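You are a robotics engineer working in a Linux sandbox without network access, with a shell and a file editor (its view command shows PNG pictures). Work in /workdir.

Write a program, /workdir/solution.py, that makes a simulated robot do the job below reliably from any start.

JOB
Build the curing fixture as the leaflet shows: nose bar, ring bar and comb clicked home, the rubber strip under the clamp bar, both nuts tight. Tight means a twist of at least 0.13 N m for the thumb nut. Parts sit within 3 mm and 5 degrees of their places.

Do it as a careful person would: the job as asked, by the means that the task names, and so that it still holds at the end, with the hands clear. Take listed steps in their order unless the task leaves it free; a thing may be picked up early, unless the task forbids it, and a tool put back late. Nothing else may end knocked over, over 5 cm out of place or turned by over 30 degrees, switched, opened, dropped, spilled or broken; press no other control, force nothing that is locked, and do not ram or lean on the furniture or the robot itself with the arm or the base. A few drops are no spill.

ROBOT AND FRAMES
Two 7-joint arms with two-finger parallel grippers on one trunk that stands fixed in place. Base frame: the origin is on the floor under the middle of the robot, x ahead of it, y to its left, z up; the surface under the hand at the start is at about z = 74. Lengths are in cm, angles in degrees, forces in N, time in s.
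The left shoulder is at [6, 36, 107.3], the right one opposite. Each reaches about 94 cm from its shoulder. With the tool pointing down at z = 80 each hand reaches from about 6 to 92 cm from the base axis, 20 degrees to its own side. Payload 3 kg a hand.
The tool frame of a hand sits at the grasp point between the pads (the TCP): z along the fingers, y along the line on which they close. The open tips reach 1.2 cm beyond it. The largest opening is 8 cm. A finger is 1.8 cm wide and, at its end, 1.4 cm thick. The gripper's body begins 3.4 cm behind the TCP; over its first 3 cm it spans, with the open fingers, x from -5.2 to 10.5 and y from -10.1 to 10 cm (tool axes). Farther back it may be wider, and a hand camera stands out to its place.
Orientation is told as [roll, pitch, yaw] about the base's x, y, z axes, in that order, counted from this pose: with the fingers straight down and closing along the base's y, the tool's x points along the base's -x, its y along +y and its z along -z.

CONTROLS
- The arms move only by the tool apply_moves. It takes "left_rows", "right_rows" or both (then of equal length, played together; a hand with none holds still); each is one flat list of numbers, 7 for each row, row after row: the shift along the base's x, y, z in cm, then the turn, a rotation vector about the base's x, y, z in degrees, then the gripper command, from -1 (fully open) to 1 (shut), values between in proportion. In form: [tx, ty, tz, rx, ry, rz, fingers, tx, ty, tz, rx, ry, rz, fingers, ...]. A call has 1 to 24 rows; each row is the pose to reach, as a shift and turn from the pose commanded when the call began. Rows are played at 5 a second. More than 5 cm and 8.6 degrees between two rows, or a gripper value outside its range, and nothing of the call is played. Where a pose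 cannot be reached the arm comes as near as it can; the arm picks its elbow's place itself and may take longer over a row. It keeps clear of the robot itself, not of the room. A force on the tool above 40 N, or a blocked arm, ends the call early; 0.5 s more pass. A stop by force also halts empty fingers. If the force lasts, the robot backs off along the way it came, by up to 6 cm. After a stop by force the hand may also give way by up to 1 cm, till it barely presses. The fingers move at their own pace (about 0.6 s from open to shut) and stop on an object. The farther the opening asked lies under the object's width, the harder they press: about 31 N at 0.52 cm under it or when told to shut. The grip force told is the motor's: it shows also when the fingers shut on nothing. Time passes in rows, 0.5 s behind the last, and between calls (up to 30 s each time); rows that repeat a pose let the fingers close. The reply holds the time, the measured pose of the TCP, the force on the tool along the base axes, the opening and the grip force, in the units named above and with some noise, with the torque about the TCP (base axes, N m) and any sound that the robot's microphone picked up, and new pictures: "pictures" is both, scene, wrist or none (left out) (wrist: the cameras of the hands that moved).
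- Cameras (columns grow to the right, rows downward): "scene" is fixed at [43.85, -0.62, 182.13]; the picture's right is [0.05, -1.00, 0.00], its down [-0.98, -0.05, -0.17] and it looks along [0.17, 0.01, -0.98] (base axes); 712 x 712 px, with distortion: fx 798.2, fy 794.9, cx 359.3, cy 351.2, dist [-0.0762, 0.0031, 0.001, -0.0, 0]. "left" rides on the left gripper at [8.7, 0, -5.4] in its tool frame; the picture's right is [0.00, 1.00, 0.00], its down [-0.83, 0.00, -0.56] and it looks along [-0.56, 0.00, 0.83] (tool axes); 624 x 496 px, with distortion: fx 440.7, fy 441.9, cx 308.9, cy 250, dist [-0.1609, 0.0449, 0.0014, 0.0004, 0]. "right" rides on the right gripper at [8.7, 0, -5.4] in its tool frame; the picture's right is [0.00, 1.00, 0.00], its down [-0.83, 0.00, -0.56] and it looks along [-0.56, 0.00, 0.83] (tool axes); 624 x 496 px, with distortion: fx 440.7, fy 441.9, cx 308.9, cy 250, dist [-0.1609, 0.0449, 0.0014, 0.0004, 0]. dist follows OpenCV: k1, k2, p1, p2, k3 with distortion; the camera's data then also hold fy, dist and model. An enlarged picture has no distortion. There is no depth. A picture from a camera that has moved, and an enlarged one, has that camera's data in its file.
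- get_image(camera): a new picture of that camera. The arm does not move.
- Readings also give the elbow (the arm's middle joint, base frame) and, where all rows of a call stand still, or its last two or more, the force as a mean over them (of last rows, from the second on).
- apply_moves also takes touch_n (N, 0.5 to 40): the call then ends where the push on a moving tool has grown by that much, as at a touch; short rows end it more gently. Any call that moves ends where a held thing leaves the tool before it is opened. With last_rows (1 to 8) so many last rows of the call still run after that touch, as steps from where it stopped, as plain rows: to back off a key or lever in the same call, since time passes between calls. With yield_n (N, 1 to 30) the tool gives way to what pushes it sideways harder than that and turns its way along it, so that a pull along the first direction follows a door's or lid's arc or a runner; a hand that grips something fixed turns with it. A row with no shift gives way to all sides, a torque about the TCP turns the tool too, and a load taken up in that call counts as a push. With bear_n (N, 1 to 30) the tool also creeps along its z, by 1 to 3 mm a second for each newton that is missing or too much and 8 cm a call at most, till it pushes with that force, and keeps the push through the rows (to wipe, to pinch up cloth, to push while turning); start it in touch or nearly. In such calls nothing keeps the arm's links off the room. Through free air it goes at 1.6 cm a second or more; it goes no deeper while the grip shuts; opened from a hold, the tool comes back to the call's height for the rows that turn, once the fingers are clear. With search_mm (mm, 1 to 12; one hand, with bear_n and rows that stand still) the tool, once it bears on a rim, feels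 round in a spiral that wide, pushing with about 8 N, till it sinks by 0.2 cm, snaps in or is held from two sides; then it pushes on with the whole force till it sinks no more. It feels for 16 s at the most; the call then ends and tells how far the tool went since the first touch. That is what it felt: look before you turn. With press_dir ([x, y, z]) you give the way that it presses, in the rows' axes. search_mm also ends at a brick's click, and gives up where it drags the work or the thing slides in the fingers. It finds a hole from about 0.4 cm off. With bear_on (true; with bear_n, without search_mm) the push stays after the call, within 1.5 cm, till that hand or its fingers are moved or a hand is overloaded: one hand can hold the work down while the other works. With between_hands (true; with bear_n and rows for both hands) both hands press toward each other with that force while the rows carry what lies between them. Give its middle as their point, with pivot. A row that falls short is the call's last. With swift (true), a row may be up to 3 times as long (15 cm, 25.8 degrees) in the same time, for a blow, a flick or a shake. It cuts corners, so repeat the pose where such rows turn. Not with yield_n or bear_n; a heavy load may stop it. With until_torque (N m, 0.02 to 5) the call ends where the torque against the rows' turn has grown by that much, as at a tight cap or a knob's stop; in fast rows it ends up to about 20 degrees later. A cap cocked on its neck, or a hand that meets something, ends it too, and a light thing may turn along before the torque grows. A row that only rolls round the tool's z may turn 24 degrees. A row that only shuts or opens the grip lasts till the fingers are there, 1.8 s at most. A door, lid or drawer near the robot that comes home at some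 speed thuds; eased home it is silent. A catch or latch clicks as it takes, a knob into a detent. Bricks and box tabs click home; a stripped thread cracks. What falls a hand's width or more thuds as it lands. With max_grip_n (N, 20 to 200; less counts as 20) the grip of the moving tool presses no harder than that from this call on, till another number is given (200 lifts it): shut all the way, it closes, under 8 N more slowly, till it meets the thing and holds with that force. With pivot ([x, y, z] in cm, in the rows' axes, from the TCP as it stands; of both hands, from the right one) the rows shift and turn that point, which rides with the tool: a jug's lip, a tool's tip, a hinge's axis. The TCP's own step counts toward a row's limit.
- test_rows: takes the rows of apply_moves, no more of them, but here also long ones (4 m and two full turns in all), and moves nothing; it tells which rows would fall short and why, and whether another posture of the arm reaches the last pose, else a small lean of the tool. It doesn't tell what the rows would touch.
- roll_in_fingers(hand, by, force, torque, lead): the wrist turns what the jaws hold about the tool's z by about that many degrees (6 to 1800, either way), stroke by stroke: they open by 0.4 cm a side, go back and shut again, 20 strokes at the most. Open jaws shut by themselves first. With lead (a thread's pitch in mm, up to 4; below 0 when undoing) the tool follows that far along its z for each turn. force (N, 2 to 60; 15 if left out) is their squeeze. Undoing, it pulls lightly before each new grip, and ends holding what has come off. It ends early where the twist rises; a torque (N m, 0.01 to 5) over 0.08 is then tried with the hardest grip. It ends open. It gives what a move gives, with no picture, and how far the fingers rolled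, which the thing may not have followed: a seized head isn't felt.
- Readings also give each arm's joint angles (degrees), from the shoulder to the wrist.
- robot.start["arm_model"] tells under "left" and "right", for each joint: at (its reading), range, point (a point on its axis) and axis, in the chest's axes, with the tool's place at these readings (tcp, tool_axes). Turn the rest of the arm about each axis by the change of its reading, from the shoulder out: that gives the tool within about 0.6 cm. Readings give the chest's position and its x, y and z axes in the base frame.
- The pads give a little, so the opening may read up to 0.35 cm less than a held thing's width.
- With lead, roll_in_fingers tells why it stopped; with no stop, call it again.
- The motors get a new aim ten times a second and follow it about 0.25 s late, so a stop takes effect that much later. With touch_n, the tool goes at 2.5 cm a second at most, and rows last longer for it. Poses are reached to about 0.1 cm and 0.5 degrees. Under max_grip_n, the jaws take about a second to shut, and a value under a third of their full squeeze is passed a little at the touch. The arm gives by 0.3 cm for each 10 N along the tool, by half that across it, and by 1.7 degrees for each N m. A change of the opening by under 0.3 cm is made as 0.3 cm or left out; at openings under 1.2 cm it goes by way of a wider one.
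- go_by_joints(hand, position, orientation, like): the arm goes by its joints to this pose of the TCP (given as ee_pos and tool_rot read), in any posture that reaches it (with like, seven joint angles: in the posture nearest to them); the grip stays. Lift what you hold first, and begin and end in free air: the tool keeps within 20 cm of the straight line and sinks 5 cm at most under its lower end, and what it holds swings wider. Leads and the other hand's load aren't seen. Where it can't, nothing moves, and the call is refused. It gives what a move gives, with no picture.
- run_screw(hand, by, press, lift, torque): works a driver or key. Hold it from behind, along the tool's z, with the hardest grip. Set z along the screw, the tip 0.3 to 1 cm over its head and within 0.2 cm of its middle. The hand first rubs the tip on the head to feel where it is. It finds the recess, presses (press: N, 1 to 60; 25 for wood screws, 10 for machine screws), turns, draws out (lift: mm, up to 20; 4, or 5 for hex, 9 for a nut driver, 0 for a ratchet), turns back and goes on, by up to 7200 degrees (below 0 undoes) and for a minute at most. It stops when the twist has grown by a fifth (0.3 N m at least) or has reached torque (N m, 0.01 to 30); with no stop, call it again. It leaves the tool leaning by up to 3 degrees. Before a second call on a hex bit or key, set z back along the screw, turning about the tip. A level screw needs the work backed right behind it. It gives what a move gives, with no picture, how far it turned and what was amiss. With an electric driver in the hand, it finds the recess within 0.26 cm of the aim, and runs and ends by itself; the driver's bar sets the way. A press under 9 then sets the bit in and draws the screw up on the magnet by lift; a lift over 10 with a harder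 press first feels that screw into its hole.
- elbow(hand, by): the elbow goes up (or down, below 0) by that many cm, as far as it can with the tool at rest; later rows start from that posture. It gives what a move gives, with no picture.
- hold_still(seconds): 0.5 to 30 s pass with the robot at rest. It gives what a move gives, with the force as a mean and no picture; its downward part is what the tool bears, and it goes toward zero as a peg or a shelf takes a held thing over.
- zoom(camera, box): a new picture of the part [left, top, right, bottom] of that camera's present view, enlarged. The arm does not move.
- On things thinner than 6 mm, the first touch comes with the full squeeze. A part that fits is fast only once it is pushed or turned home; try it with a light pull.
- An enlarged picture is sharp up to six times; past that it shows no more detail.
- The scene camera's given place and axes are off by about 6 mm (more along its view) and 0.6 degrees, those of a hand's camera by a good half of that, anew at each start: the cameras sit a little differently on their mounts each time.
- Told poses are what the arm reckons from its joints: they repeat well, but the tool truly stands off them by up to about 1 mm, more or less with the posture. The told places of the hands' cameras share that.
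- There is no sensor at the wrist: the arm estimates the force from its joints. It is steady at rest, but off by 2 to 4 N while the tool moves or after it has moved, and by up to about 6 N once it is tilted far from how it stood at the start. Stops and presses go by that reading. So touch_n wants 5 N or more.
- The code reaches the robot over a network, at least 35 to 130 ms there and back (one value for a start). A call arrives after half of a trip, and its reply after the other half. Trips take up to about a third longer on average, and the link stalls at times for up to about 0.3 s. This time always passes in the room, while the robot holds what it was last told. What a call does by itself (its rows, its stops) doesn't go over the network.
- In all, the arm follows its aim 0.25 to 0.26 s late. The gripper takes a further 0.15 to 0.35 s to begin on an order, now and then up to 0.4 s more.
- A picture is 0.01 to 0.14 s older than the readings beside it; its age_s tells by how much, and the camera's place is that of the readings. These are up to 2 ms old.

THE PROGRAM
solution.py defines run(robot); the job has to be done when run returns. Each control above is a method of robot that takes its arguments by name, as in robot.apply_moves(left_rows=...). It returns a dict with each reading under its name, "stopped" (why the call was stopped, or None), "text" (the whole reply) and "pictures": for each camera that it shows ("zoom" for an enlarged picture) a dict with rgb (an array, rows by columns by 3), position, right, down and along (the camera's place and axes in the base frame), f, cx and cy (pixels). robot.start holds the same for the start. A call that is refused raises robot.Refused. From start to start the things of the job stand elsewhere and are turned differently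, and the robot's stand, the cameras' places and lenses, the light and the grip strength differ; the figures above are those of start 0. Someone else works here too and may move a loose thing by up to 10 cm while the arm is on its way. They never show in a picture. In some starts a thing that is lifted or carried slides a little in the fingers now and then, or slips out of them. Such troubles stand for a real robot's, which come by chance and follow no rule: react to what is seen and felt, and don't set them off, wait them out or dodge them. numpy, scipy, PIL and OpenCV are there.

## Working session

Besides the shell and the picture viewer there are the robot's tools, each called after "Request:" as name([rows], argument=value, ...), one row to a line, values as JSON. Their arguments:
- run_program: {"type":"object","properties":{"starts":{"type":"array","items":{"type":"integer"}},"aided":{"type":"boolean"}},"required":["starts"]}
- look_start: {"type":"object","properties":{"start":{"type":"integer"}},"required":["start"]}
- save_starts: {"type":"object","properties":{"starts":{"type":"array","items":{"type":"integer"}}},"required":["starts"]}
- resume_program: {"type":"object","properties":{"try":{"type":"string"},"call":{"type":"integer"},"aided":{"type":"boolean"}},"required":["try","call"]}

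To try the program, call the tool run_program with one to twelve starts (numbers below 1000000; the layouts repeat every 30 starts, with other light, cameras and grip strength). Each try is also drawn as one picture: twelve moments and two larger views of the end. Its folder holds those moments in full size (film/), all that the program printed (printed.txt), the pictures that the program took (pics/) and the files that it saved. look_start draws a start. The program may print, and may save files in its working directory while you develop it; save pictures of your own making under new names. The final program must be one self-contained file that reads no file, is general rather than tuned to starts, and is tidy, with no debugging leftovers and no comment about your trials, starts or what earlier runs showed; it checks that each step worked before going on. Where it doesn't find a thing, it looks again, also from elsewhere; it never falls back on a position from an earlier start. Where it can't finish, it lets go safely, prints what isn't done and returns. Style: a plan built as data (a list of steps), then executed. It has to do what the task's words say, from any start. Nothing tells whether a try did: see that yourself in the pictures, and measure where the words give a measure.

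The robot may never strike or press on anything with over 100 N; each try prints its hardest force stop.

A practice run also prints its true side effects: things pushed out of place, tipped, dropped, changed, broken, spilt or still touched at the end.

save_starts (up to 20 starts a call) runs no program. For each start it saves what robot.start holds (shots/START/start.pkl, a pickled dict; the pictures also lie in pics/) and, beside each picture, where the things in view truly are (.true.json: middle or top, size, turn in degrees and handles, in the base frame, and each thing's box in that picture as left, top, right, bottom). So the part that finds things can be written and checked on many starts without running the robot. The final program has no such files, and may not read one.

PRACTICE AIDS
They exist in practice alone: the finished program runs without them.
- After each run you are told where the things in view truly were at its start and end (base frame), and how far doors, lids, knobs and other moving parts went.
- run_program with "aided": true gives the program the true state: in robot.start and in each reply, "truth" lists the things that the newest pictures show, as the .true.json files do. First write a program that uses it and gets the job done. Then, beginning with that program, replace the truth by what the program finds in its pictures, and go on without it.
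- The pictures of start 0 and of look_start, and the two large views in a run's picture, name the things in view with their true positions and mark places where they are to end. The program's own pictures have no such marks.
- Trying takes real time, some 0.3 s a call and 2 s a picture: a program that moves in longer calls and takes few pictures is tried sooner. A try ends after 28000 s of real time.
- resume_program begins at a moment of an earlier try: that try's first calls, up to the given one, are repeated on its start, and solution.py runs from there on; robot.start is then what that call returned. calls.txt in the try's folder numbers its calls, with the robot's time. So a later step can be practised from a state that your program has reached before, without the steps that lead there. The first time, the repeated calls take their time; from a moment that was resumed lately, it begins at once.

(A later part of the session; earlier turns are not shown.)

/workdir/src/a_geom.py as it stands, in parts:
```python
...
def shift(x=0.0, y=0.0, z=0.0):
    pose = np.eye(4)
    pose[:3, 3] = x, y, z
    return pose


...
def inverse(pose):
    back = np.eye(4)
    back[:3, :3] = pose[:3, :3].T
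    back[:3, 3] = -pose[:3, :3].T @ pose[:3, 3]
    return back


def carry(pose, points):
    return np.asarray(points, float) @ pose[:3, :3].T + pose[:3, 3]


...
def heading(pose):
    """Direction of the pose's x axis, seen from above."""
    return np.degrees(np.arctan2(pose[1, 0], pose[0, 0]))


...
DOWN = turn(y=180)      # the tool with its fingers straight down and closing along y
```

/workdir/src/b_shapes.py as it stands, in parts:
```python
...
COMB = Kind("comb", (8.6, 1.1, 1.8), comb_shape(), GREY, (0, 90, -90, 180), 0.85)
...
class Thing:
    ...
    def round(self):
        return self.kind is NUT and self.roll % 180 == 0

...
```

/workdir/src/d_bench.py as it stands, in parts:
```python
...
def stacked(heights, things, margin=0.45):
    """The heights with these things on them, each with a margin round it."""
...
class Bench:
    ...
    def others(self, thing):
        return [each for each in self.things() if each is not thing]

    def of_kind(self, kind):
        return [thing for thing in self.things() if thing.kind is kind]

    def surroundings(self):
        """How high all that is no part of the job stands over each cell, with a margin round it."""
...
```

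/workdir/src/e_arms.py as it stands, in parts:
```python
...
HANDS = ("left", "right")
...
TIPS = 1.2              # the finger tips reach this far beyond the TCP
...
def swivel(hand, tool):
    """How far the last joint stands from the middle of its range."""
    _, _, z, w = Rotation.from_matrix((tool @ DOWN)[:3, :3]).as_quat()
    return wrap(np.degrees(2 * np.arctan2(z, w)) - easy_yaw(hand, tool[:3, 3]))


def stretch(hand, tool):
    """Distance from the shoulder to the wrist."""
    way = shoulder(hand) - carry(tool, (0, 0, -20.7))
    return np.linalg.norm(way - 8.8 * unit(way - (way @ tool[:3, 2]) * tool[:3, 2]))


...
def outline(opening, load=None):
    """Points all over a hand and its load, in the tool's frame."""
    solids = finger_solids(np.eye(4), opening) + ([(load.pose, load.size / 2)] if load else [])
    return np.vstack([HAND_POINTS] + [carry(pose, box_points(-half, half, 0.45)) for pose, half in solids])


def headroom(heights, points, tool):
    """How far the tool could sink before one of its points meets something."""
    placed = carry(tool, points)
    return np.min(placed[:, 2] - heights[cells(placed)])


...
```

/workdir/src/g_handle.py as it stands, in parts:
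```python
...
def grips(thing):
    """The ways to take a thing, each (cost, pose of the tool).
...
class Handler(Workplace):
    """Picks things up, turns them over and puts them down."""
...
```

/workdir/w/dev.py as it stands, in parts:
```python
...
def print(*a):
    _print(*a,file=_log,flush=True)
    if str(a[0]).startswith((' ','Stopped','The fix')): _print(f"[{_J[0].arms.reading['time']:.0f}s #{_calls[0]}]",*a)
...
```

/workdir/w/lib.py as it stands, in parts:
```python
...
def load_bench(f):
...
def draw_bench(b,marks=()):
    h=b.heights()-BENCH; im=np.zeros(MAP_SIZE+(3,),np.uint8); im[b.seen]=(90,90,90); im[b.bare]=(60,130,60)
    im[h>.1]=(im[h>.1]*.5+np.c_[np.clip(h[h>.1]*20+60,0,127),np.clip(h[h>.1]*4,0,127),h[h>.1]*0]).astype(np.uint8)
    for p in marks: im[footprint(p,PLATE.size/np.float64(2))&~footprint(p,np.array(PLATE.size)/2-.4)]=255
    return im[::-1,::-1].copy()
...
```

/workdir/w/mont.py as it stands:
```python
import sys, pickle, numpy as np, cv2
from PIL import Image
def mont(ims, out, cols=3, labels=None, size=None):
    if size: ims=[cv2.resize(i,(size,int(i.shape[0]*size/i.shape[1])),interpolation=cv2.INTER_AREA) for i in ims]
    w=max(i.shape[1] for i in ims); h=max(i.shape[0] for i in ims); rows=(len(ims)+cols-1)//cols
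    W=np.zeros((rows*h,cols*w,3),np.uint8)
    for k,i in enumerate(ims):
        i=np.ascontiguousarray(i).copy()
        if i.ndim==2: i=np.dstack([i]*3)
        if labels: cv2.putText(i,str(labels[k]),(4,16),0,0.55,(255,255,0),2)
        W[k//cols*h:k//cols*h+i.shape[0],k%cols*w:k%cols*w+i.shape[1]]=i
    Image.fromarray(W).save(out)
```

Request:
run_program(starts=[80,71,68,65,67,74])

```text
start 80: the program ran to its end; ended at 492 s after 200 calls; force stops 0; side effects: none; picture: runs/031_start80/film.png
truly, at the start (base frame, cm): fixture plate middle [63.1, -3.1, 76.6], turned -70.0 degrees; rubber strip middle [68.2, -19.6, 74.4], turned 45.0 degrees; clamp bar middle [72.5, 14.3, 74.4], turned 54.0 degrees; slotted nose bar middle [78.9, -18.6, 74.4], turned -134.0 degrees; brass ring bar middle [50.8, 0.1, 74.4], turned -102.0 degrees; cord comb middle [80.7, -5.8, 74.5], turned 59.0 degrees; thumb nut middle [74.5, 0.6, 74.7], turned -154.0 degrees; thumb nut middle [80.4, 4.3, 74.7], turned -85.0 degrees; blue connector middle [74.0, 38.0, 77.2], turned -90.0 degrees; beige connector middle [74.0, 41.2, 77.2], turned -90.0 degrees; blue connector middle [74.0, 44.4, 77.2], turned -90.0 degrees; teal connector middle [74.0, 47.6, 77.2], turned -90.0 degrees; connector rack middle [74.0, 46.0, 74.8], turned -90.0 degrees; beige connector middle [74.0, 50.8, 77.2], turned -90.0 degrees; teal connector middle [74.0, 54.0, 77.2], turned -90.0 degrees; holder knob middle [83.5, 50.0, 75.4], turned -90.0 degrees
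truly, at the end (base frame, cm): fixture plate middle [49.3, 0.0, 76.6], turned 180.0 degrees; rubber strip middle [68.2, -19.6, 74.4], turned 45.0 degrees; clamp bar middle [72.5, 14.3, 74.4], turned 54.0 degrees; slotted nose bar middle [49.3, -4.8, 77.2], turned 180.0 degrees; brass ring bar middle [49.3, -1.6, 77.2], turned 180.0 degrees; cord comb middle [80.7, -5.8, 74.5], turned 59.0 degrees; thumb nut middle [74.5, 0.6, 74.7], turned -154.0 degrees; thumb nut middle [80.4, 4.3, 74.7], turned -85.0 degrees; blue connector middle [74.0, 38.0, 77.2], turned -90.0 degrees; beige connector middle [74.0, 41.2, 77.2], turned -90.0 degrees; blue connector middle [74.0, 44.4, 77.2], turned -90.0 degrees; connector rack middle [74.0, 46.0, 74.8], turned -90.0 degrees; holder knob middle [83.5, 50.0, 75.4], turned -90.0 degrees
[214s #149]  push comb None
[214s #149]   the fingers do not get at the comb
[249s #157]  push comb None
[249s #157]   the fingers do not get at the comb
[285s #164]  push comb None
[285s #164]   the fingers do not get at the comb
[319s #171]  push comb None
[319s #171]   the fingers do not get at the comb
[354s #178]  push comb None
[354s #178]   the fingers do not get at the comb
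[392s #185]  push comb None
[392s #185]   the fingers do not get at the comb
[429s #192]  push comb None
[429s #192]   the fingers do not get at the comb
[466s #199]  push comb None
[466s #199]   the fingers do not get at the comb
[492s #200] Stopped: the fingers do not get at the comb. Not done: stand the comb in its pocket; click the comb home; lay the rubber strip over the studs; lay the clamp bar on the strip; set the first nut on its stud; run the first nut down; set the second nut on its stud; run the second nut down; tighten the first nut; tighten the second nut; try the first nut again; make sure that all catches still hold; take the hands clear

start 71: the program ran to its end; ended at 1217 s after 626 calls; force stops 0; side effects: none; picture: runs/031_start71/film.png
truly, at the start (base frame, cm): fixture plate middle [49.2, -18.4, 76.6], turned -99.0 degrees; rubber strip middle [61.7, 4.6, 74.4], turned -3.0 degrees; clamp bar middle [63.4, -9.2, 74.4], turned 62.0 degrees; slotted nose bar middle [68.7, -36.3, 74.4], turned -124.0 degrees; brass ring bar middle [54.6, 10.9, 74.4], turned 137.0 degrees; cord comb middle [50.4, -44.0, 74.5], turned 53.0 degrees; thumb nut middle [62.8, -19.8, 74.7], turned -175.0 degrees; thumb nut middle [73.8, -20.7, 74.7], turned 62.0 degrees; blue connector middle [64.0, 28.0, 77.2], turned -90.0 degrees; beige connector middle [64.0, 31.2, 77.2], turned -90.0 degrees; blue connector middle [64.0, 34.4, 77.2], turned -90.0 degrees; teal connector middle [64.0, 37.6, 77.2], turned -90.0 degrees; connector rack middle [64.0, 36.0, 74.8], turned -90.0 degrees; beige connector middle [64.0, 40.8, 77.2], turned -90.0 degrees; holder knob middle [73.5, 40.0, 75.4], turned -90.0 degrees; leaflet middle [90.1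, -21.1, 87.3], turned -85.0 degrees
truly, at the end (base frame, cm): fixture plate middle [44.3, -0.9, 76.6], turned 176.0 degrees; rubber strip middle [44.6, 3.8, 77.1], turned -4.0 degrees; clamp bar middle [44.6, 3.8, 77.9], turned 176.0 degrees; slotted nose bar middle [43.9, -5.7, 77.2], turned 176.0 degrees; brass ring bar middle [44.1, -2.5, 77.2], turned 176.0 degrees; cord comb middle [44.4, 0.5, 77.7], turned -4.0 degrees; thumb nut middle [48.8, 3.5, 79.0], turned 74.0 degrees; thumb nut middle [40.4, 4.1, 79.0], turned 28.0 degrees; blue connector middle [64.0, 28.0, 77.2], turned -90.0 degrees; connector rack middle [64.0, 36.0, 74.8], turned -90.0 degrees; leaflet middle [90.1, -21.1, 87.3], turned -85.0 degrees
[45s #34]   the plate slipped out of the right hand
[394s #249]   the rubber strip does not go in
[1139s #586]   the right hand does not get where it was sent
[1217s #626] The fixture is built.

start 68: the program ran to its end; ended at 1042 s after 512 calls; force stops 0; side effects: none; picture: runs/031_start68/film.png
truly, at the start (base frame, cm): fixture plate middle [58.8, -1.9, 76.6], turned 156.0 degrees; rubber strip middle [59.9, 17.7, 74.4], turned -51.0 degrees; clamp bar middle [81.8, 5.4, 74.4], turned 79.0 degrees; slotted nose bar middle [75.0, -4.2, 74.4], turned 167.0 degrees; brass ring bar middle [76.9, 20.6, 74.4], turned -23.0 degrees; cord comb middle [76.7, -16.7, 74.5], turned 3.0 degrees; thumb nut middle [75.7, 5.0, 74.7], turned -9.0 degrees; thumb nut middle [70.2, 11.6, 74.7], turned -52.0 degrees; blue connector middle [74.0, 43.0, 77.2], turned -90.0 degrees; beige connector middle [74.0, 46.2, 77.2], turned -90.0 degrees
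truly, at the end (base frame, cm): fixture plate middle [50.2, -0.3, 76.6], turned 177.0 degrees; rubber strip middle [50.4, 4.4, 77.1], turned -3.0 degrees; clamp bar middle [50.4, 4.4, 77.9], turned -3.0 degrees; slotted nose bar middle [50.0, -5.1, 77.2], turned 177.0 degrees; brass ring bar middle [50.1, -1.9, 77.2], turned -3.0 degrees; cord comb middle [50.3, 1.1, 77.7], turned -3.0 degrees; thumb nut middle [54.6, 4.2, 79.0], turned -104.0 degrees; thumb nut middle [46.3, 4.6, 79.0], turned 26.0 degrees; blue connector middle [74.0, 43.0, 77.2], turned -90.0 degrees; beige connector middle [74.0, 46.2, 77.2], turned -90.0 degrees; blue connector middle [74.0, 49.4, 77.2], turned -90.0 degrees; teal connector middle [74.0, 52.6, 77.2], turned -90.0 degrees; connector rack middle [74.0, 51.0, 74.8], turned -90.0 degrees; beige connector middle [74.0, 55.8, 77.2], turned -90.0 degrees; teal connector middle [74.0, 59.0, 77.2], turned -90.0 degrees; holder knob middle [83.5, 55.0, 75.4], turned -90.0 degrees
[300s #214]  push clamp bar ('clamp bar', array([-2.95,  0.53]), 'left')
[326s #228]  push clamp bar ('clamp bar', array([-1.07, -5.9 ]), 'left')
[1042s #512] The fixture is built.

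start 65: the program ran to its end; ended at 1127 s after 602 calls; force stops 0; side effects: none; picture: runs/031_start65/film.png
truly, at the start (base frame, cm): fixture plate middle [62.2, -34.1, 76.6], turned 157.0 degrees; rubber strip middle [75.0, -18.3, 74.4], turned 110.0 degrees; clamp bar middle [57.3, -16.8, 74.4], turned 111.0 degrees; slotted nose bar middle [82.9, -25.5, 74.4], turned 103.0 degrees; brass ring bar middle [75.2, 6.7, 74.4], turned 20.0 degrees; cord comb middle [78.4, -6.0, 74.5], turned 80.0 degrees; thumb nut middle [70.4, -6.1, 74.7], turned 40.0 degrees; thumb nut middle [77.7, -32.6, 74.7], turned 134.0 degrees; blue connector middle [74.0, 28.0, 77.2], turned -90.0 degrees
truly, at the end (base frame, cm): fixture plate middle [50.3, 1.3, 76.6], turned 175.0 degrees; rubber strip middle [50.7, 6.1, 77.1], turned -5.0 degrees; clamp bar middle [50.7, 6.0, 77.9], turned -5.0 degrees; slotted nose bar middle [49.9, -3.5, 77.2], turned -5.0 degrees; brass ring bar middle [50.2, -0.3, 77.2], turned -5.0 degrees; cord comb middle [50.4, 2.7, 77.7], turned -5.0 degrees; thumb nut middle [54.9, 5.7, 79.0], turned -97.0 degrees; thumb nut middle [46.5, 6.4, 79.0], turned 68.0 degrees; blue connector middle [74.0, 34.4, 77.2], turned -90.0 degrees; beige connector middle [74.0, 31.2, 77.2], turned -90.0 degrees; connector rack middle [74.0, 36.0, 74.8], turned -90.0 degrees
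[102s #62]  push nose bar ('nose bar', array([-2.92, -0.69]), 'right')
[199s #133]   the left hand shut to 0.0 cm on a part of 1.2 cm
[1127s #602] The fixture is built.

start 67: the program ran to its end; ended at 1088 s after 565 calls; force stops 0; side effects: none; picture: runs/031_start67/film.png
truly, at the start (base frame, cm): fixture plate middle [60.4, 2.3, 76.6], turned 178.0 degrees; rubber strip middle [62.6, 31.0, 74.4], turned 21.0 degrees; clamp bar middle [46.1, 10.4, 74.4], turned -14.0 degrees; slotted nose bar middle [56.9, -25.1, 74.4], turned 115.0 degrees; brass ring bar middle [69.2, 13.6, 74.4], turned -102.0 degrees; cord comb middle [38.0, 2.1, 74.5], turned -37.0 degrees; thumb nut middle [58.1, -13.7, 74.7], turned 147.0 degrees; thumb nut middle [52.0, -11.3, 74.7], turned -93.0 degrees; blue connector middle [59.0, 48.0, 77.2], turned -90.0 degrees; leaflet middle [85.4, 1.1, 87.3], turned -95.0 degrees; connector rack middle [59.0, 56.0, 74.8], turned -90.0 degrees
truly, at the end (base frame, cm): fixture plate middle [54.6, -1.3, 76.6], turned 179.0 degrees; rubber strip middle [54.6, 3.4, 77.1], turned -1.0 degrees; clamp bar middle [54.6, 3.3, 77.9], turned -1.0 degrees; slotted nose bar middle [54.6, -6.1, 77.2], turned -1.0 degrees; brass ring bar middle [54.6, -2.9, 77.2], turned -1.0 degrees; cord comb middle [54.6, 0.1, 77.7], turned 179.0 degrees; thumb nut middle [50.5, 3.4, 79.0], turned 64.0 degrees; thumb nut middle [58.9, 3.3, 79.0], turned 134.0 degrees; blue connector middle [59.0, 48.0, 77.2], turned -90.0 degrees; connector rack middle [59.0, 56.0, 74.8], turned -90.0 degrees
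[144s #98]  push ring bar ('ring bar', array([-5.86,  1.27]), 'left')
[377s #267]   the right hand shut to 0.0 cm on a part of 1.9 cm
[576s #323]   the thumb nut slipped out of the right hand
[1088s #565] The fixture is built.

start 74: the program ran to its end; ended at 1191 s after 634 calls; force stops 0; side effects: none; picture: runs/031_start74/film.png
truly, at the start (base frame, cm): fixture plate middle [69.8, -4.0, 76.6], turned -70.0 degrees; rubber strip middle [61.8, 22.8, 74.4], turned 7.0 degrees; clamp bar middle [76.1, 16.1, 74.4], turned -82.0 degrees; slotted nose bar middle [48.0, -24.5, 74.4], turned -104.0 degrees; brass ring bar middle [58.1, 13.3, 74.4], turned -124.0 degrees; cord comb middle [51.3, -2.4, 74.5], turned 16.0 degrees; thumb nut middle [59.1, -30.7, 74.7], turned -59.0 degrees; thumb nut middle [70.7, -18.3, 74.7], turned -166.0 degrees; blue connector middle [69.0, 38.0, 77.2], turned -90.0 degrees; beige connector middle [69.0, 41.2, 77.2], turned -90.0 degrees; blue connector middle [69.0, 44.4, 77.2], turned -90.0 degrees; leaflet middle [94.3, 1.0, 87.3], turned -86.0 degrees
truly, at the end (base frame, cm): fixture plate middle [45.3, 11.7, 76.6], turned -12.0 degrees; rubber strip middle [44.3, 7.1, 77.1], turned -12.0 degrees; clamp bar middle [44.3, 7.1, 77.9], turned -13.0 degrees; slotted nose bar middle [46.3, 16.4, 77.2], turned -12.0 degrees; brass ring bar middle [45.6, 13.2, 77.2], turned -12.0 degrees; cord comb middle [45.0, 10.3, 77.7], turned 168.0 degrees; thumb nut middle [48.4, 6.2, 79.0], turned 134.0 degrees; thumb nut middle [40.2, 8.0, 79.0], turned -169.0 degrees; blue connector middle [69.0, 38.0, 77.2], turned -90.0 degrees; beige connector middle [69.0, 41.2, 77.2], turned -90.0 degrees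; blue connector middle [69.0, 44.4, 77.2], turned -90.0 degrees; teal connector middle [69.0, 47.6, 77.2], turned -90.0 degrees; beige connector middle [69.0, 50.8, 77.2], turned -90.0 degrees; connector rack middle [69.0, 46.0, 74.8], turned -90.0 degrees; teal connector middle [69.0, 54.0, 77.2], turned -90.0 degrees; holder knob middle [78.5, 50.0, 75.4], turned -90.0 degrees
[317s #215]  push clamp bar ('clamp bar', array([-5.94, -0.83]), 'left')
[1191s #634] The fixture is built.
```

```bash
cd /workdir && ls runs/031_start80 | head -80; cat runs/031_start80/log.txt | cut -c1-220 | head -120
```

```text
calls.txt
film
film.png
log.txt
o001_ring.jpg
o002_plate.jpg
o003_nose.jpg
o004_load.jpg
o005_plate.jpg
o006_load.jpg
o007_plate.jpg
o008_plate.jpg
o009_plate.jpg
o010_ring.jpg
o011_load.jpg
o012_plate.jpg
o013_load.jpg
o014_plate.jpg
o015_plate.jpg
o016_plate.jpg
pics
printed.txt
solution.py
state0024.pkl
state0052.pkl
state0062.pkl
state0073.pkl
state0101.pkl
state0111.pkl
state0138.pkl
state0149.pkl
state0199.pkl
state0200.pkl
find the plate and the parts
  [0s #0] look_over 50 22
  [4s #4] note ring bar 0 0.97 (50.72,0.20,74.45 h78.0) True
  [4s #5] note clamp bar 0 0.96 (72.56,14.38,74.40 h53.5) True
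  [4s #5] look_over 78 30
  [8s #8] note thumb nut 0 0.90 (74.34,0.61,74.70 h90.0) True
  [8s #9] note thumb nut 0 0.93 (80.28,4.40,74.70 h90.0) True
  [8s #9] look_over 78 8
  [12s #12] note nose bar 0 0.96 (78.81,-18.55,74.45 h46.2) True
  [12s #13] note comb 90 0.86 (80.60,-5.70,74.55 h57.8) True
  [12s #13] look_over 50 0
  [22s #17] note plate 0 0.90 (62.61,-2.92,76.70 h-69.8) True
  [22s #17] look_over 50 -24
  [27s #20] note rubber strip 0 0.95 (67.68,-19.43,74.40 h45.0) True
  [27s #20] look_over 78 -34
  [30s #22] look_over 78 -10
  [33s #24] step ended 
stand the plate where both hands reach it
  [33s #24] site (49.40,0.00,76.70 h0.0) ['ring bar']
  [33s #24] approach ring bar  right [ -1.81   0.     1.44   0.   -15.     0.  ] open 2.62 -5 45.4
  [38s #26] sight ring bar 0 1.00 (50.60,-0.04,74.45 h78.5) moved [-0.27  0.07  0.46] o001
  [44s #31] take right ring bar w 1.13 pose [ 1.51  0.09 -1.9  -0.19 15.   -1.48] seen-pose [-0.09  0.   -0.01 -0.05  0.75 -0.  ] True [0.75] roll 0 stripes 0.051
  [45s #32] put_down right ring bar (49.04,-18.27,75.89 h-120.0)
  [50s #34] apply_moves right {'touch_n': 8} pos [49.04, -18.31, 75.88] F [0.0, -1.0, 1.4] w 1.13   stopped in row 9 (right hand): the force on the tool changed by as much as was asked; the 
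  [52s #35] note ring bar 0 0.00 (49.95,-16.58,74.45 h58.4) True
  [53s #36] site (49.40,0.40,76.70 h0.0) []
  [53s #36] approach plate  right [  0.    -1.4    1.35   0.    -0.   180.  ] open 3.16 35 56.0
  [59s #40] sight plate 0 0.93 (62.92,-3.21,76.70 h-69.9) moved [ 0.38  0.19 -0.11] o002
  [67s #47] take right plate w 1.68 pose [   0.02   -1.21   -1.38    0.      0.   -179.87] seen-pose [ 0.01  0.   -0.   -0.14 -0.25  0.03] True [0.98] roll 0 stripes 0.001
  [68s #48] put_down right plate (49.38,1.61,78.08 h179.9)
  [78s #51] note plate 0 0.00 (49.34,0.43,76.70 h-180.0) True
  [79s #52] site (49.40,0.40,76.70 h0.0) []
  [79s #52] step ended 
check the left camera against the plate
  [100s #62] mount left [-0.23 -0.28  0.35 -0.35  0.03 -0.25] (49.32,0.26,76.70 h179.9)
  [100s #62] step ended 
check the right camera against the plate
  [127s #73] mount right [-0.   -0.08  0.04 -0.51 -0.25  0.06] (49.20,0.17,76.70 h-180.0)
  [127s #73] step ended 
lay the nose bar on its pins
  [127s #73] approach nose bar  right [ 0.  0.  1. -0. -0.  0.] open 3.4 -12 67.0
  [133s #75] sight nose bar 0 1.00 (78.81,-18.60,74.45 h46.3) moved [-0.03 -0.04  0.09] o003
  [141s #82] take right nose bar w 1.91 pose [ 0.01  0.1  -1.05  0.   -0.    0.41] seen-pose [-0.02  0.    0.04 -0.02 -0.06  0.04] True [1.0] roll 0 stripes 0.124
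  [148s #88] load nose bar True [0.98, 0.98] corr [-0.01 -0.12  0.02 -0.07 -0.07 -0.03] o004
  [148s #88] sight plate 0 0.96 (49.20,0.21,76.70 h180.0) moved [ 0.   -0.04 -0.03] o005
  [152s #92] load nose bar True [0.97, 0.97] corr [ 0.    0.02  0.03 -0.04  0.05  0.  ] o006
  [152s #92] sight plate 0 0.99 (49.21,0.23,76.70 h-180.0) moved [ 0.02 -0.01  0.07] o007
  [155s #95] lower right (49.23,-4.56,78.33 h179.6) mouth 0.53
  [157s #96] apply_moves right {'bear_n': 10} pos [49.23, -4.57, 78.33] F [-3.3, -0.9, 8.9] w 1.91   
  [157s #96] lowered to [-0.   -0.01  0.   -0.32 -0.26 -0.27]
  [159s #98] note nose bar 0 0.00 (49.24,-4.56,77.35 h0.4) False
  [162s #101] sight plate 0 0.92 (49.23,0.21,76.70 h-180.0) moved [-0.    0.03  0.03] o008
  [162s #101] seat nose bar foot 0.26 [1.0]
  [162s #101] step ended 
click the nose bar home
  [163s #103] sight plate 0 0.93 (49.20,0.21,76.70 h-179.9) moved [0.06 0.02 0.06] o009
  [171s #110] apply_moves right {} pos [49.24, -4.53, 78.89] F [-7.6, -4.3, 29.1] w 0.0  snap 
  [172s #111] step ended 
lay the ring bar on its pins
  [172s #111] approach ring bar  right [ 0.    0.    1.25  0.   -0.    0.  ] open 2.62 -10 40.7
  [176s #113] sight ring bar 0 1.00 (49.99,-16.56,74.45 h59.8) moved [ 0.04 -0.02  1.46] o010
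  [184s #120] take right ring bar w 1.1 pose [ 0.01  0.09 -1.23  0.   -0.    0.06] seen-pose [-0.04  0.    0.03 -0.04  0.58  0.  ] True [0.92] roll 0 stripes 0.165
  [189s #125] load ring bar True [0.99, 0.99] corr [-0.05 -0.13 -0.02 -0.09  0.02 -0.08] o011
  [189s #125] sight plate 0 0.99 (49.23,0.20,76.70 h-180.0) moved [-0.01  0.02 -0.01] o012
  [192s #129] load ring bar True [0.99, 0.99] corr [-0.04  0.05  0.    0.03 -0.02  0.  ] o013
  [192s #129] sight plate 0 0.99 (49.20,0.22,76.70 h180.0) moved [ 0.07  0.   -0.04] o014
  [195s #132] lower right (49.33,-1.37,78.54 h-180.0) mouth 0.53
  [198s #133] apply_moves right {'bear_n': 10} pos [49.36, -1.33, 78.55] F [-1.6, -0.2, 9.8] w 1.1   
  [198s #133] lowered to [-0.03  0.04 -0.01  0.11 -0.18  0.  ]
  [200s #135] note ring bar 0 0.00 (49.23,-1.42,77.46 h-0.0) False
  [203s #138] sight plate 0 0.91 (49.23,0.00,76.70 h179.8) moved [ 0.01  0.23 -0.15] o015
  [203s #138] seat ring bar foot 0.175 [0.97]
  [203s #138] step ended 
click the ring bar home
  [204s #140] sight plate 0 0.91 (49.20,-0.01,76.70 h179.9) moved [ 0.05  0.01 -0.  ] o016
  [213s #148] apply_moves right {} pos [49.26, -1.59, 78.9] F [-9.2, -6.5, 29.8] w 0.0  snap 
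  [214s #149] step ended 
stand the comb in its pocket
 push comb None
  the fingers do not get at the comb
  [240s #151] look_over 49 0
  [244s #154] note plate 0 0.88 (49.24,-0.04,76.70 h179.9) True
  [244s #154] look_over 81 -6
  [249s #157] note comb 90 0.89 (80.52,-5.87,74.55 h58.3) True
 push comb None
  the fingers do not get at the comb
  [275s #158] look_over 49 0
  [279s #161] note plate 0 0.86 (49.24,-0.01,76.70 h179.9) True
  [279s #161] look_over 81 -6
  [285s #164] note comb 90 0.87 (80.55,-5.88,74.55 h58.3) True
 push comb None
  the fingers do not get at the comb
  [310s #165] look_over 49 0
  [314s #168] note plate 0 0.88 (49.24,-0.04,76.70 h179.9) True
  [314s #168] look_over 81 -6
  [319s #171] note comb 90 0.87 (80.53,-5.89,74.55 h58.3) True
 push comb None
  the fingers do not get at the comb
  [344s #172] look_over 49 0
  [348s #175] note plate 0 0.87 (49.25,-0.04,76.70 h179.9) True
  [348s #175] look_over 81 -6
  [354s #178] note comb 90 0.88 (80.53,-5.90,74.55 h58.3) True
 push comb None
  the fingers do not get at the comb
  [382s #179] look_over 49 0
  [387s #182] note plate 0 0.86 (49.24,-0.04,76.70 h179.9) True
  [387s #182] look_over 81 -6
  [392s #185] note comb 90 0.87 (80.54,-5.88,74.55 h58.3) True
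 push comb None
  the fingers do not get at the comb
  [420s #186] look_over 49 0
  [424s #189] note plate 0 0.87 (49.25,-0.03,76.70 h179.9) True
  [424s #189] look_over 81 -6
  [429s #192] note comb 90 0.88 (80.54,-5.91,74.55 h58.2) True
 push comb None
  the fingers do not get at the comb
  [457s #193] look_over 49 0
  [460s #196] note plate 0 0.86 (49.26,-0.02,76.70 h179.9) True
  [460s #196] look_over 81 -6
  [466s #199] note comb 90 0.88 (80.54,-5.90,74.55 h58.3) True
```

View /workdir/runs/031_start80/film.png

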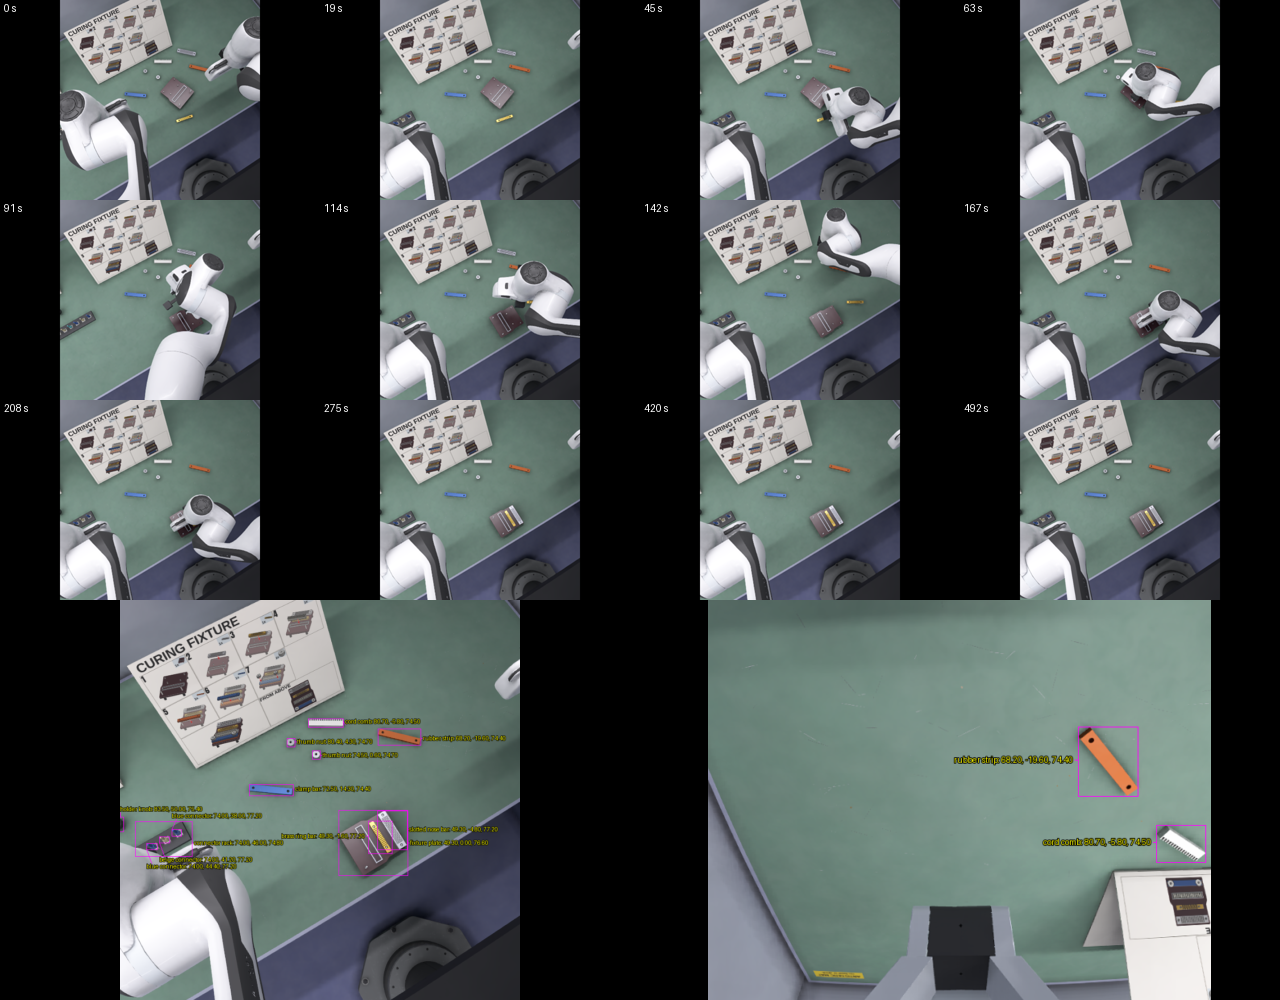

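```bash
cd /workdir && cat w/lib.py w/maps.py; grep -n -B12 -A14 "does not go in\|does not get where" runs/031_start71/log.txt | cut -c1-240
```

```text
import sys,pickle,json,glob,os,time; sys.path.insert(0,'/workdir/w')
_src=''.join(open(f).read() for f in sorted(glob.glob('/workdir/src/*.py')))
exec(compile(_src,'src','exec'))
np.set_printoptions(precision=2,suppress=True,linewidth=170)
from mont import mont
KN={'fixture plate':PLATE,'rubber strip':STRIP,'clamp bar':CLAMP_BAR,'slotted nose bar':NOSE_BAR,'brass ring bar':RING_BAR,'cord comb':COMB,'thumb nut':NUT}
def layout(n):
    T=[]
    for f in sorted(glob.glob(f'/workdir/shots/{n}/pics/*.true.json')):
        for t in json.load(open(f))['things']:
            if not any(u['name']==t['name'] and u['centre']==t['centre'] for u in T): T.append(t)
    return T
def load_pic(f):
    d=json.load(open(f[:-4]+'.json')); d['rgb']=cv2.imread(f)[...,::-1].copy(); return d

def load_bench(f):
    d=pickle.load(open(f,'rb')) if isinstance(f,str) else f; b=Bench(); n=MAP_SIZE[0]*MAP_SIZE[1]
    b.seen=np.unpackbits(d['seen'])[:n].reshape(MAP_SIZE).astype(bool); b.bare=np.unpackbits(d['bare'])[:n].reshape(MAP_SIZE).astype(bool); b.own_tint=d['own']
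    K={k.name:k for k in KINDS}
    b.mounted+=[[*CLICK_SEATS,STRIP_SEAT,CLAMP_SEAT,*NUT_SEATS][k] for k in d.get('mounted',[])]
    for name,pose,roll,sure in d['things']:
        t=Thing(K[name],pose,roll,sure=sure,mounted=b.mounted if name=='plate' else [])
        if name=='plate': b.plate=t
        else: b.parts.append(t)
    return b,d
def draw_bench(b,marks=()):
    h=b.heights()-BENCH; im=np.zeros(MAP_SIZE+(3,),np.uint8); im[b.seen]=(90,90,90); im[b.bare]=(60,130,60)
    im[h>.1]=(im[h>.1]*.5+np.c_[np.clip(h[h>.1]*20+60,0,127),np.clip(h[h>.1]*4,0,127),h[h>.1]*0]).astype(np.uint8)
    for p in marks: im[footprint(p,PLATE.size/np.float64(2))&~footprint(p,np.array(PLATE.size)/2-.4)]=255
    return im[::-1,::-1].copy()
def overlay(v,items,scale=1.0,within=0.045):
    im=cv2.resize(v.rgb,None,fx=scale,fy=scale,interpolation=cv2.INTER_CUBIC)
    for s,pose,bl in items:
        m=match_edges(v,s,pose,within,bl)
        if m:
            u=v.project(carry(pose,m.points)); ok=m.found&(np.abs(m.misses(pose))<np.maximum(within,1.4/m.scale))
            for a,o in zip(u,ok): cv2.circle(im,tuple(int(round(((k+.5)*scale-.5)*16)) for k in a),20,(0,255,255) if o else (255,0,0),-1,cv2.LINE_AA,4)
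    return im
def pic_of(run,call):
    d=f'/workdir/runs/{run}/'; takers=[l for l in open(d+'calls.txt') if 'get_image' in l or 'zoom' in l]
    fs=[f for f in sorted(glob.glob(d+'pics/*.png')) if not f.split('/')[-1].startswith('000')]
    return fs[max(i for i,l in enumerate(takers) if int(l.split()[0])<=call)]
from lib import *
ims=[];names=[]
for r in sys.argv[1:]:
    for d in sorted(glob.glob(f'/workdir/runs/{r}*')):
        fs=sorted(glob.glob(d+'/state*.pkl'))
        if not fs: continue
        b,_=load_bench(fs[0]); J=Handler.__new__(Handler); J.bench=b; J.failed=[]
        t=time.time(); site,way=J.choose_site(); t1=time.time()-t
        out=[]
        for th in b.things():
            if th.kind is not PLATE and th not in way: old=b.plate.pose; b.plate.pose=site
            c=J.choose_grip(th,b.others(th))
            if c is None:
                try:
                    p,w,h,tool=J.choose_push(th); out.append(f'{th.kind.name}:PUSH {p.kind.name} {w[:2].round(0)} side{wrap(np.degrees(np.arctan2(w[1],w[0]))-heading(p.pose)):.0f} {h[0]} lean{np.degrees(np.arcsin(tool[2,0] if 0 else -tool[2,0])):.0f}')
                except Trouble: out.append(th.kind.name+':NONE!!!')
            else:
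                h,tool,op=c
                g=inverse(th.pose)@tool; lean=np.degrees(np.arcsin(-tool[2,0])); al=carry(g,(0,0,TIPS))[0]
                if abs(lean)>1 or abs(al)>.1 or op<th.width+1: out.append(f'{th.kind.name}:{h[0]} lean{lean:.0f} al{al:.1f}'+(' tight' if op<th.width+1 else ''))
            if th.kind is not PLATE and th not in way: b.plate.pose=old
        print(d.split('/')[-1],'site',site[:2,3],[p.kind.name for p in way],out,f'{time.time()-t:.1f}s',flush=True)
        ims.append(draw_bench(b,[site])); names.append(d.split('_')[-1])
mont(ims,'/workdir/w/a.png',min(len(ims),5),names,size=660 if len(ims)<3 else 396)
117-  [351s #235] sight plate 0 0.95 (44.01,-0.49,76.70 h179.9) moved [0.   0.02 0.01] o028
118-  [354s #239] load rubber strip True [0.94, 0.93] corr [ 0.03 -0.03 -0.02  0.06  0.07  0.09] o029
119-  [354s #239] sight plate 0 0.96 (44.01,-0.47,76.70 h179.8) moved [ 0.03 -0.03 -0.04] o030
120-  [357s #242] lower left (44.15,4.12,78.18 h179.5) mouth 2.44
121-  [360s #243] apply_moves left {'bear_n': 10} pos [44.25, 4.11, 80.72] F [-2.0, 2.9, 10.9] w 1.4   
122-  [364s #244] apply_moves left {'bear_n': 10} pos [44.26, 4.11, 80.72] F [-0.1, 0.8, 10.1] w 1.4   
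123-  [381s #245] apply_moves left {'bear_n': 10, 'search_mm': 3} pos [44.22, 4.13, 80.61] F [4.6, 2.2, 8.1] w 1.4   
124-  [384s #246] apply_moves left {'bear_n': 10} pos [44.16, 4.09, 80.57] F [1.5, 1.6, 9.3] w 1.4   
125-  [387s #247] apply_moves left {'bear_n': 10} pos [44.15, 4.07, 80.56] F [1.3, 1.6, 9.6] w 1.4   
126-  [391s #248] apply_moves left {'bear_n': 10} pos [44.13, 4.06, 80.55] F [1.4, 1.7, 9.7] w 1.4   
127-  [394s #249] apply_moves left {'bear_n': 10} pos [44.11, 4.05, 80.54] F [1.4, 1.6, 9.4] w 1.4   
128-  [394s #249] lowered to [ 0.04 -0.07 -2.36  0.21 -0.67  1.61]
129:  the rubber strip does not go in
130-  [399s #251] look_over 44 0
131-  [402s #254] note plate 0 0.93 (44.19,-0.51,76.70 h-179.7) True
132-  [402s #254] put_down left rubber strip (52.40,15.60,75.49 h120.0)
133-  [417s #259] note rubber strip 0 0.00 (52.51,15.73,74.40 h120.5) False
134-  [418s #260] look_over 53 16
135-  [421s #263] note rubber strip 0 0.98 (52.58,15.66,74.40 h120.4) True
136-  [421s #264] note thumb nut 0 0.86 (74.01,-20.56,74.70 h90.0) True
137-  [421s #264] approach rubber strip  left [  0.     0.     1.05   0.    -0.   180.  ] open 3.02 9 43.5
138-  [426s #266] sight rubber strip 0 1.00 (52.48,15.61,74.40 h120.4) moved [ 0.    0.11 -0.01] o031
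139-  [434s #273] take left rubber strip w 1.4 pose [  -0.04   -0.03   -1.06    0.      0.   -179.34] seen-pose [-0.16 -0.01 -0.17  0.03  1.04  0.09] True [0.94] roll 0 stripes 0.005
140-  [440s #278] load rubber strip True [1.0, 1.0] corr [ 0.04 -0.07  0.01  0.08  0.07 -0.07] o032
141-  [440s #278] sight plate 0 0.94 (44.04,-0.35,76.70 h-179.6) moved [ 0.15 -0.16  0.15] o033
142-  [442s #282] load rubber strip True [0.99, 0.99] corr [-0.03  0.03  0.02 -0.01 -0.03 -0.12] o034
143-  [442s #282] sight plate 0 0.95 (44.06,-0.38,76.70 h-179.6) moved [-0.01  0.02  0.02] o035
--
306-  [1106s #567] torque 0.09 held
307-  [1107s #568] torque 0.09 held
308-  [1108s #569] torque -0.1 held
309-  [1110s #570] torque 0.08 held
310-  [1114s #574] torque -0.09 
311-  [1116s #576] stroke 2.9 True 1.67
312-  [1117s #577] torque 0.26 held
313-  [1121s #580] POSTURE right [151.6, -34.3, -124.7, 134.7, 3.9, 29.7, -103.3] [28.3, -40.41, 130.8] [47.0, -6.33, 83.7]
314-  [1126s #581] POSTURE right [105.8, 8.9, -108.6, 126.4, 10.0, 56.8, -8.5] [12.91, -31.71, 138.91] [58.03, -37.05, 104.09]
315-  [1126s #581] step ended 
316-try the first nut again
317-  [1136s #583] POSTURE right [137.3, 87.1, -79.2, 153.1, 124.4, 70.2, -67.7] [-11.78, -8.61, 107.3] [41.63, -7.96, 84.48]
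318:  the right hand does not get where it was sent
319-  [1142s #587] POSTURE right [78.1, 72.8, -105.8, 120.6, 67.2, 94.1, -46.0] [19.79, -8.81, 118.8] [58.01, -37.01, 104.09]
320-  [1144s #588] POSTURE right [99.2, 13.6, -103.0, 126.2, 15.7, 57.8, -12.9] [13.0, -29.18, 138.42] [58.0, -37.02, 104.09]
321-  [1145s #589] POSTURE right [106.9, 8.7, -109.6, 126.5, 9.7, 56.7, -8.5] [12.8, -31.79, 138.99] [58.0, -37.02, 104.08]
322-  [1150s #590] look_over 44 -1
323-  [1154s #591] POSTURE right [115.8, 20.1, -85.4, 109.6, 28.9, 88.4, 21.8] [8.4, -22.1, 136.79] [43.53, -0.9, 108.64]
324-  [1155s #592] POSTURE right [100.3, 6.5, -64.1, 110.6, 17.4, 83.7, 31.1] [12.0, -27.58, 138.32] [43.5, -0.91, 108.63]
325-  [1155s #594] note plate 0 0.87 (44.33,-0.99,76.70 h176.1) True
326-  [1162s #595] POSTURE right [82.9, -18.8, -80.0, 125.7, -21.5, 59.6, 14.4] [13.01, -45.79, 137.7] [57.99, -37.0, 104.09]
327-  [1174s #598] POSTURE right [132.3, -52.9, -110.4, 146.7, -121.8, 31.1, 71.3] [29.83, -50.7, 124.09] [40.61, -6.02, 83.2]
328-  [1176s #599] POSTURE right [158.4, -27.4, -131.0, 139.7, -135.3, 8.2, 104.4] [26.3, -37.31, 132.92] [40.68, -6.01, 83.23]
329-  [1176s #601] sight plate 0 0.80 (44.28,-0.84,76.70 h176.3) moved [ 0.07 -0.15  0.2 ] o063
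330-  [1178s #602] POSTURE right [154.6, -38.4, -128.9, 139.5, -136.6, 16.7, 98.4] [30.11, -40.3, 128.9] [40.59, -5.89, 79.46]
331-  [1180s #603] apply_moves right {'bear_n': 12, 'bear_on': True, 'press_dir': [0, 0, -1]} pos [40.6, -5.94, 79.19] F [-1.0, 0.7, 14.1] w 0.0   
332-  [1180s #604] sight plate 0 0.79 (44.27,-0.84,76.70 h176.3) moved [-0.03 -0.02  0.15] o064
```

```bash
cd /workdir && cat > w/t.py <<'E'
from lib import *
b,_=load_bench('/workdir/runs/031_start80/state0149.pkl')
b2,_=load_bench('/workdir/runs/031_start80/state0199.pkl')
mont([draw_bench(b),draw_bench(b2)],'/workdir/w/a.png',2,['a','b'],size=660)
J=Handler.__new__(Handler); J.bench=b; J.failed=[]
th=b.of_kind(COMB)[0]
S=b.surroundings(); H=stacked(S,b.others(th),0.45); P=np.vstack([outline(th.width+1.4),outline(th.width)])
for c,tool in grips(th):
    g=inverse(th.pose)@tool
    if abs(carry(g,(0,0,TIPS))[0]) in (0,) or True:
        hr=[headroom(H,P,tool@shift(z=-k)) for k in (0,3,8.5)]
        if min(hr)>-3 and carry(g,(0,0,TIPS))[2]<-0.1: print(round(c,1),carry(g,(0,0,TIPS)),round(heading(tool@DOWN)),round(np.degrees(np.arcsin(-tool[2,0]))),np.array(hr),[(round(stretch(h,tool),1),round(swivel(h,tool))) for h in HANDS])
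E
cd w && OMP_NUM_THREADS=1 python3 t.py | head -70
```

```text
(no output)
```

View /workdir/w/a.png

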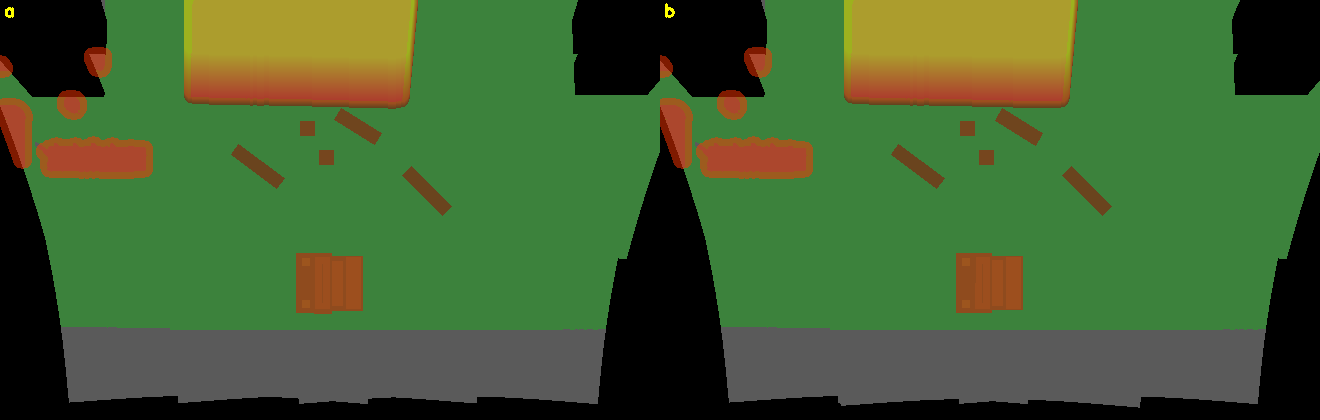

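```bash
cd /workdir && grep -n "POSTURE\|^[a-z]" runs/031_start71/log.txt | cut -c1-200 | tail -50; grep -c POSTURE runs/031_*/log.txt
```

```text
1:find the plate and the parts
19:stand the plate where both hands reach it
38:check the left camera against the plate
41:check the right camera against the plate
44:lay the nose bar on its pins
60:click the nose bar home
64:lay the ring bar on its pins
85:click the ring bar home
89:stand the comb in its pocket
108:click the comb home
112:lay the rubber strip over the studs
151:lay the clamp bar on the strip
166:set the first nut on its stud
181:run the first nut down
188:  [667s #361] POSTURE right [75.5, 32.1, -32.4, 118.9, 28.3, 36.6, 119.0] [16.01, -15.1, 130.39] [48.75, 3.59, 83.18]
190:set the second nut on its stud
205:run the second nut down
208:  [772s #394] POSTURE right [85.1, 30.0, -32.6, 129.1, 34.5, 29.5, 119.0] [12.31, -14.7, 131.19] [40.33, 4.23, 80.33]
210:  [773s #395] POSTURE right [92.9, 27.8, -41.2, 129.7, 35.0, 33.6, 118.8] [10.4, -15.5, 132.41] [40.37, 4.23, 83.34]
215:tighten the first nut
216:  [870s #409] POSTURE right [132.6, -52.9, -110.2, 146.8, -121.5, 31.7, 72.0] [29.91, -50.59, 124.08] [40.38, -5.83, 83.14]
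217:  [872s #410] POSTURE right [156.4, -28.4, -129.0, 140.6, -132.8, 9.7, 101.7] [26.5, -37.98, 132.59] [40.42, -5.86, 83.14]
218:  [872s #411] POSTURE right [161.6, -26.1, -133.3, 139.4, -136.6, 7.4, 107.9] [25.89, -36.3, 133.19] [40.39, -5.88, 83.13]
220:  [874s #413] POSTURE right [157.1, -36.7, -130.6, 139.3, -137.9, 15.6, 102.0] [29.8, -39.31, 129.41] [40.39, -5.93, 79.4]
257:  [982s #484] POSTURE right [146.5, -32.9, -120.7, 143.2, -125.1, 14.3, 89.4] [27.21, -41.51, 131.5] [40.42, -5.94, 83.74]
258:  [986s #485] POSTURE right [88.4, -31.6, -82.0, 124.5, -34.7, 64.9, 23.7] [13.71, -51.8, 134.79] [58.04, -36.99, 104.01]
259:  [987s #486] POSTURE right [79.9, -14.5, -78.1, 126.1, -16.7, 57.9, 11.1] [12.91, -43.59, 138.31] [58.02, -37.01, 104.01]
261:tighten the second nut
262:  [997s #489] POSTURE right [138.5, -51.5, -115.5, 133.1, -31.0, 33.7, -79.1] [31.11, -48.19, 124.21] [47.05, -6.45, 83.16]
263:  [998s #490] POSTURE right [158.9, -30.5, -131.3, 134.2, 15.0, 30.2, -111.7] [27.59, -37.71, 131.8] [47.13, -6.5, 83.17]
264:  [999s #491] POSTURE right [162.8, -28.4, -134.6, 134.0, 19.9, 31.0, -115.1] [27.0, -36.31, 132.3] [47.05, -6.53, 83.16]
313:  [1121s #580] POSTURE right [151.6, -34.3, -124.7, 134.7, 3.9, 29.7, -103.3] [28.3, -40.41, 130.8] [47.0, -6.33, 83.7]
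314:  [1126s #581] POSTURE right [105.8, 8.9, -108.6, 126.4, 10.0, 56.8, -8.5] [12.91, -31.71, 138.91] [58.03, -37.05, 104.09]
316:try the first nut again
317:  [1136s #583] POSTURE right [137.3, 87.1, -79.2, 153.1, 124.4, 70.2, -67.7] [-11.78, -8.61, 107.3] [41.63, -7.96, 84.48]
319:  [1142s #587] POSTURE right [78.1, 72.8, -105.8, 120.6, 67.2, 94.1, -46.0] [19.79, -8.81, 118.8] [58.01, -37.01, 104.09]
320:  [1144s #588] POSTURE right [99.2, 13.6, -103.0, 126.2, 15.7, 57.8, -12.9] [13.0, -29.18, 138.42] [58.0, -37.02, 104.09]
321:  [1145s #589] POSTURE right [106.9, 8.7, -109.6, 126.5, 9.7, 56.7, -8.5] [12.8, -31.79, 138.99] [58.0, -37.02, 104.08]
323:  [1154s #591] POSTURE right [115.8, 20.1, -85.4, 109.6, 28.9, 88.4, 21.8] [8.4, -22.1, 136.79] [43.53, -0.9, 108.64]
324:  [1155s #592] POSTURE right [100.3, 6.5, -64.1, 110.6, 17.4, 83.7, 31.1] [12.0, -27.58, 138.32] [43.5, -0.91, 108.63]
326:  [1162s #595] POSTURE right [82.9, -18.8, -80.0, 125.7, -21.5, 59.6, 14.4] [13.01, -45.79, 137.7] [57.99, -37.0, 104.09]
327:  [1174s #598] POSTURE right [132.3, -52.9, -110.4, 146.7, -121.8, 31.1, 71.3] [29.83, -50.7, 124.09] [40.61, -6.02, 83.2]
328:  [1176s #599] POSTURE right [158.4, -27.4, -131.0, 139.7, -135.3, 8.2, 104.4] [26.3, -37.31, 132.92] [40.68, -6.01, 83.23]
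330:  [1178s #602] POSTURE right [154.6, -38.4, -128.9, 139.5, -136.6, 16.7, 98.4] [30.11, -40.3, 128.9] [40.59, -5.89, 79.46]
339:  [1206s #622] POSTURE right [143.7, -35.4, -118.6, 143.7, -124.0, 16.2, 85.8] [27.6, -42.88, 130.8] [40.57, -5.94, 83.81]
340:  [1210s #623] POSTURE right [88.2, -31.4, -81.8, 124.6, -34.7, 65.0, 23.9] [13.7, -51.68, 134.9] [57.98, -36.96, 104.12]
341:  [1211s #624] POSTURE right [80.0, -14.5, -78.2, 126.0, -16.6, 58.2, 11.0] [12.89, -43.59, 138.3] [58.03, -36.95, 104.08]
343:make sure that all catches still hold
345:take the hands clear
runs/031_start65/log.txt:1
runs/031_start67/log.txt:0
runs/031_start68/log.txt:1
runs/031_start71/log.txt:28
runs/031_start74/log.txt:0
runs/031_start80/log.txt:0
```

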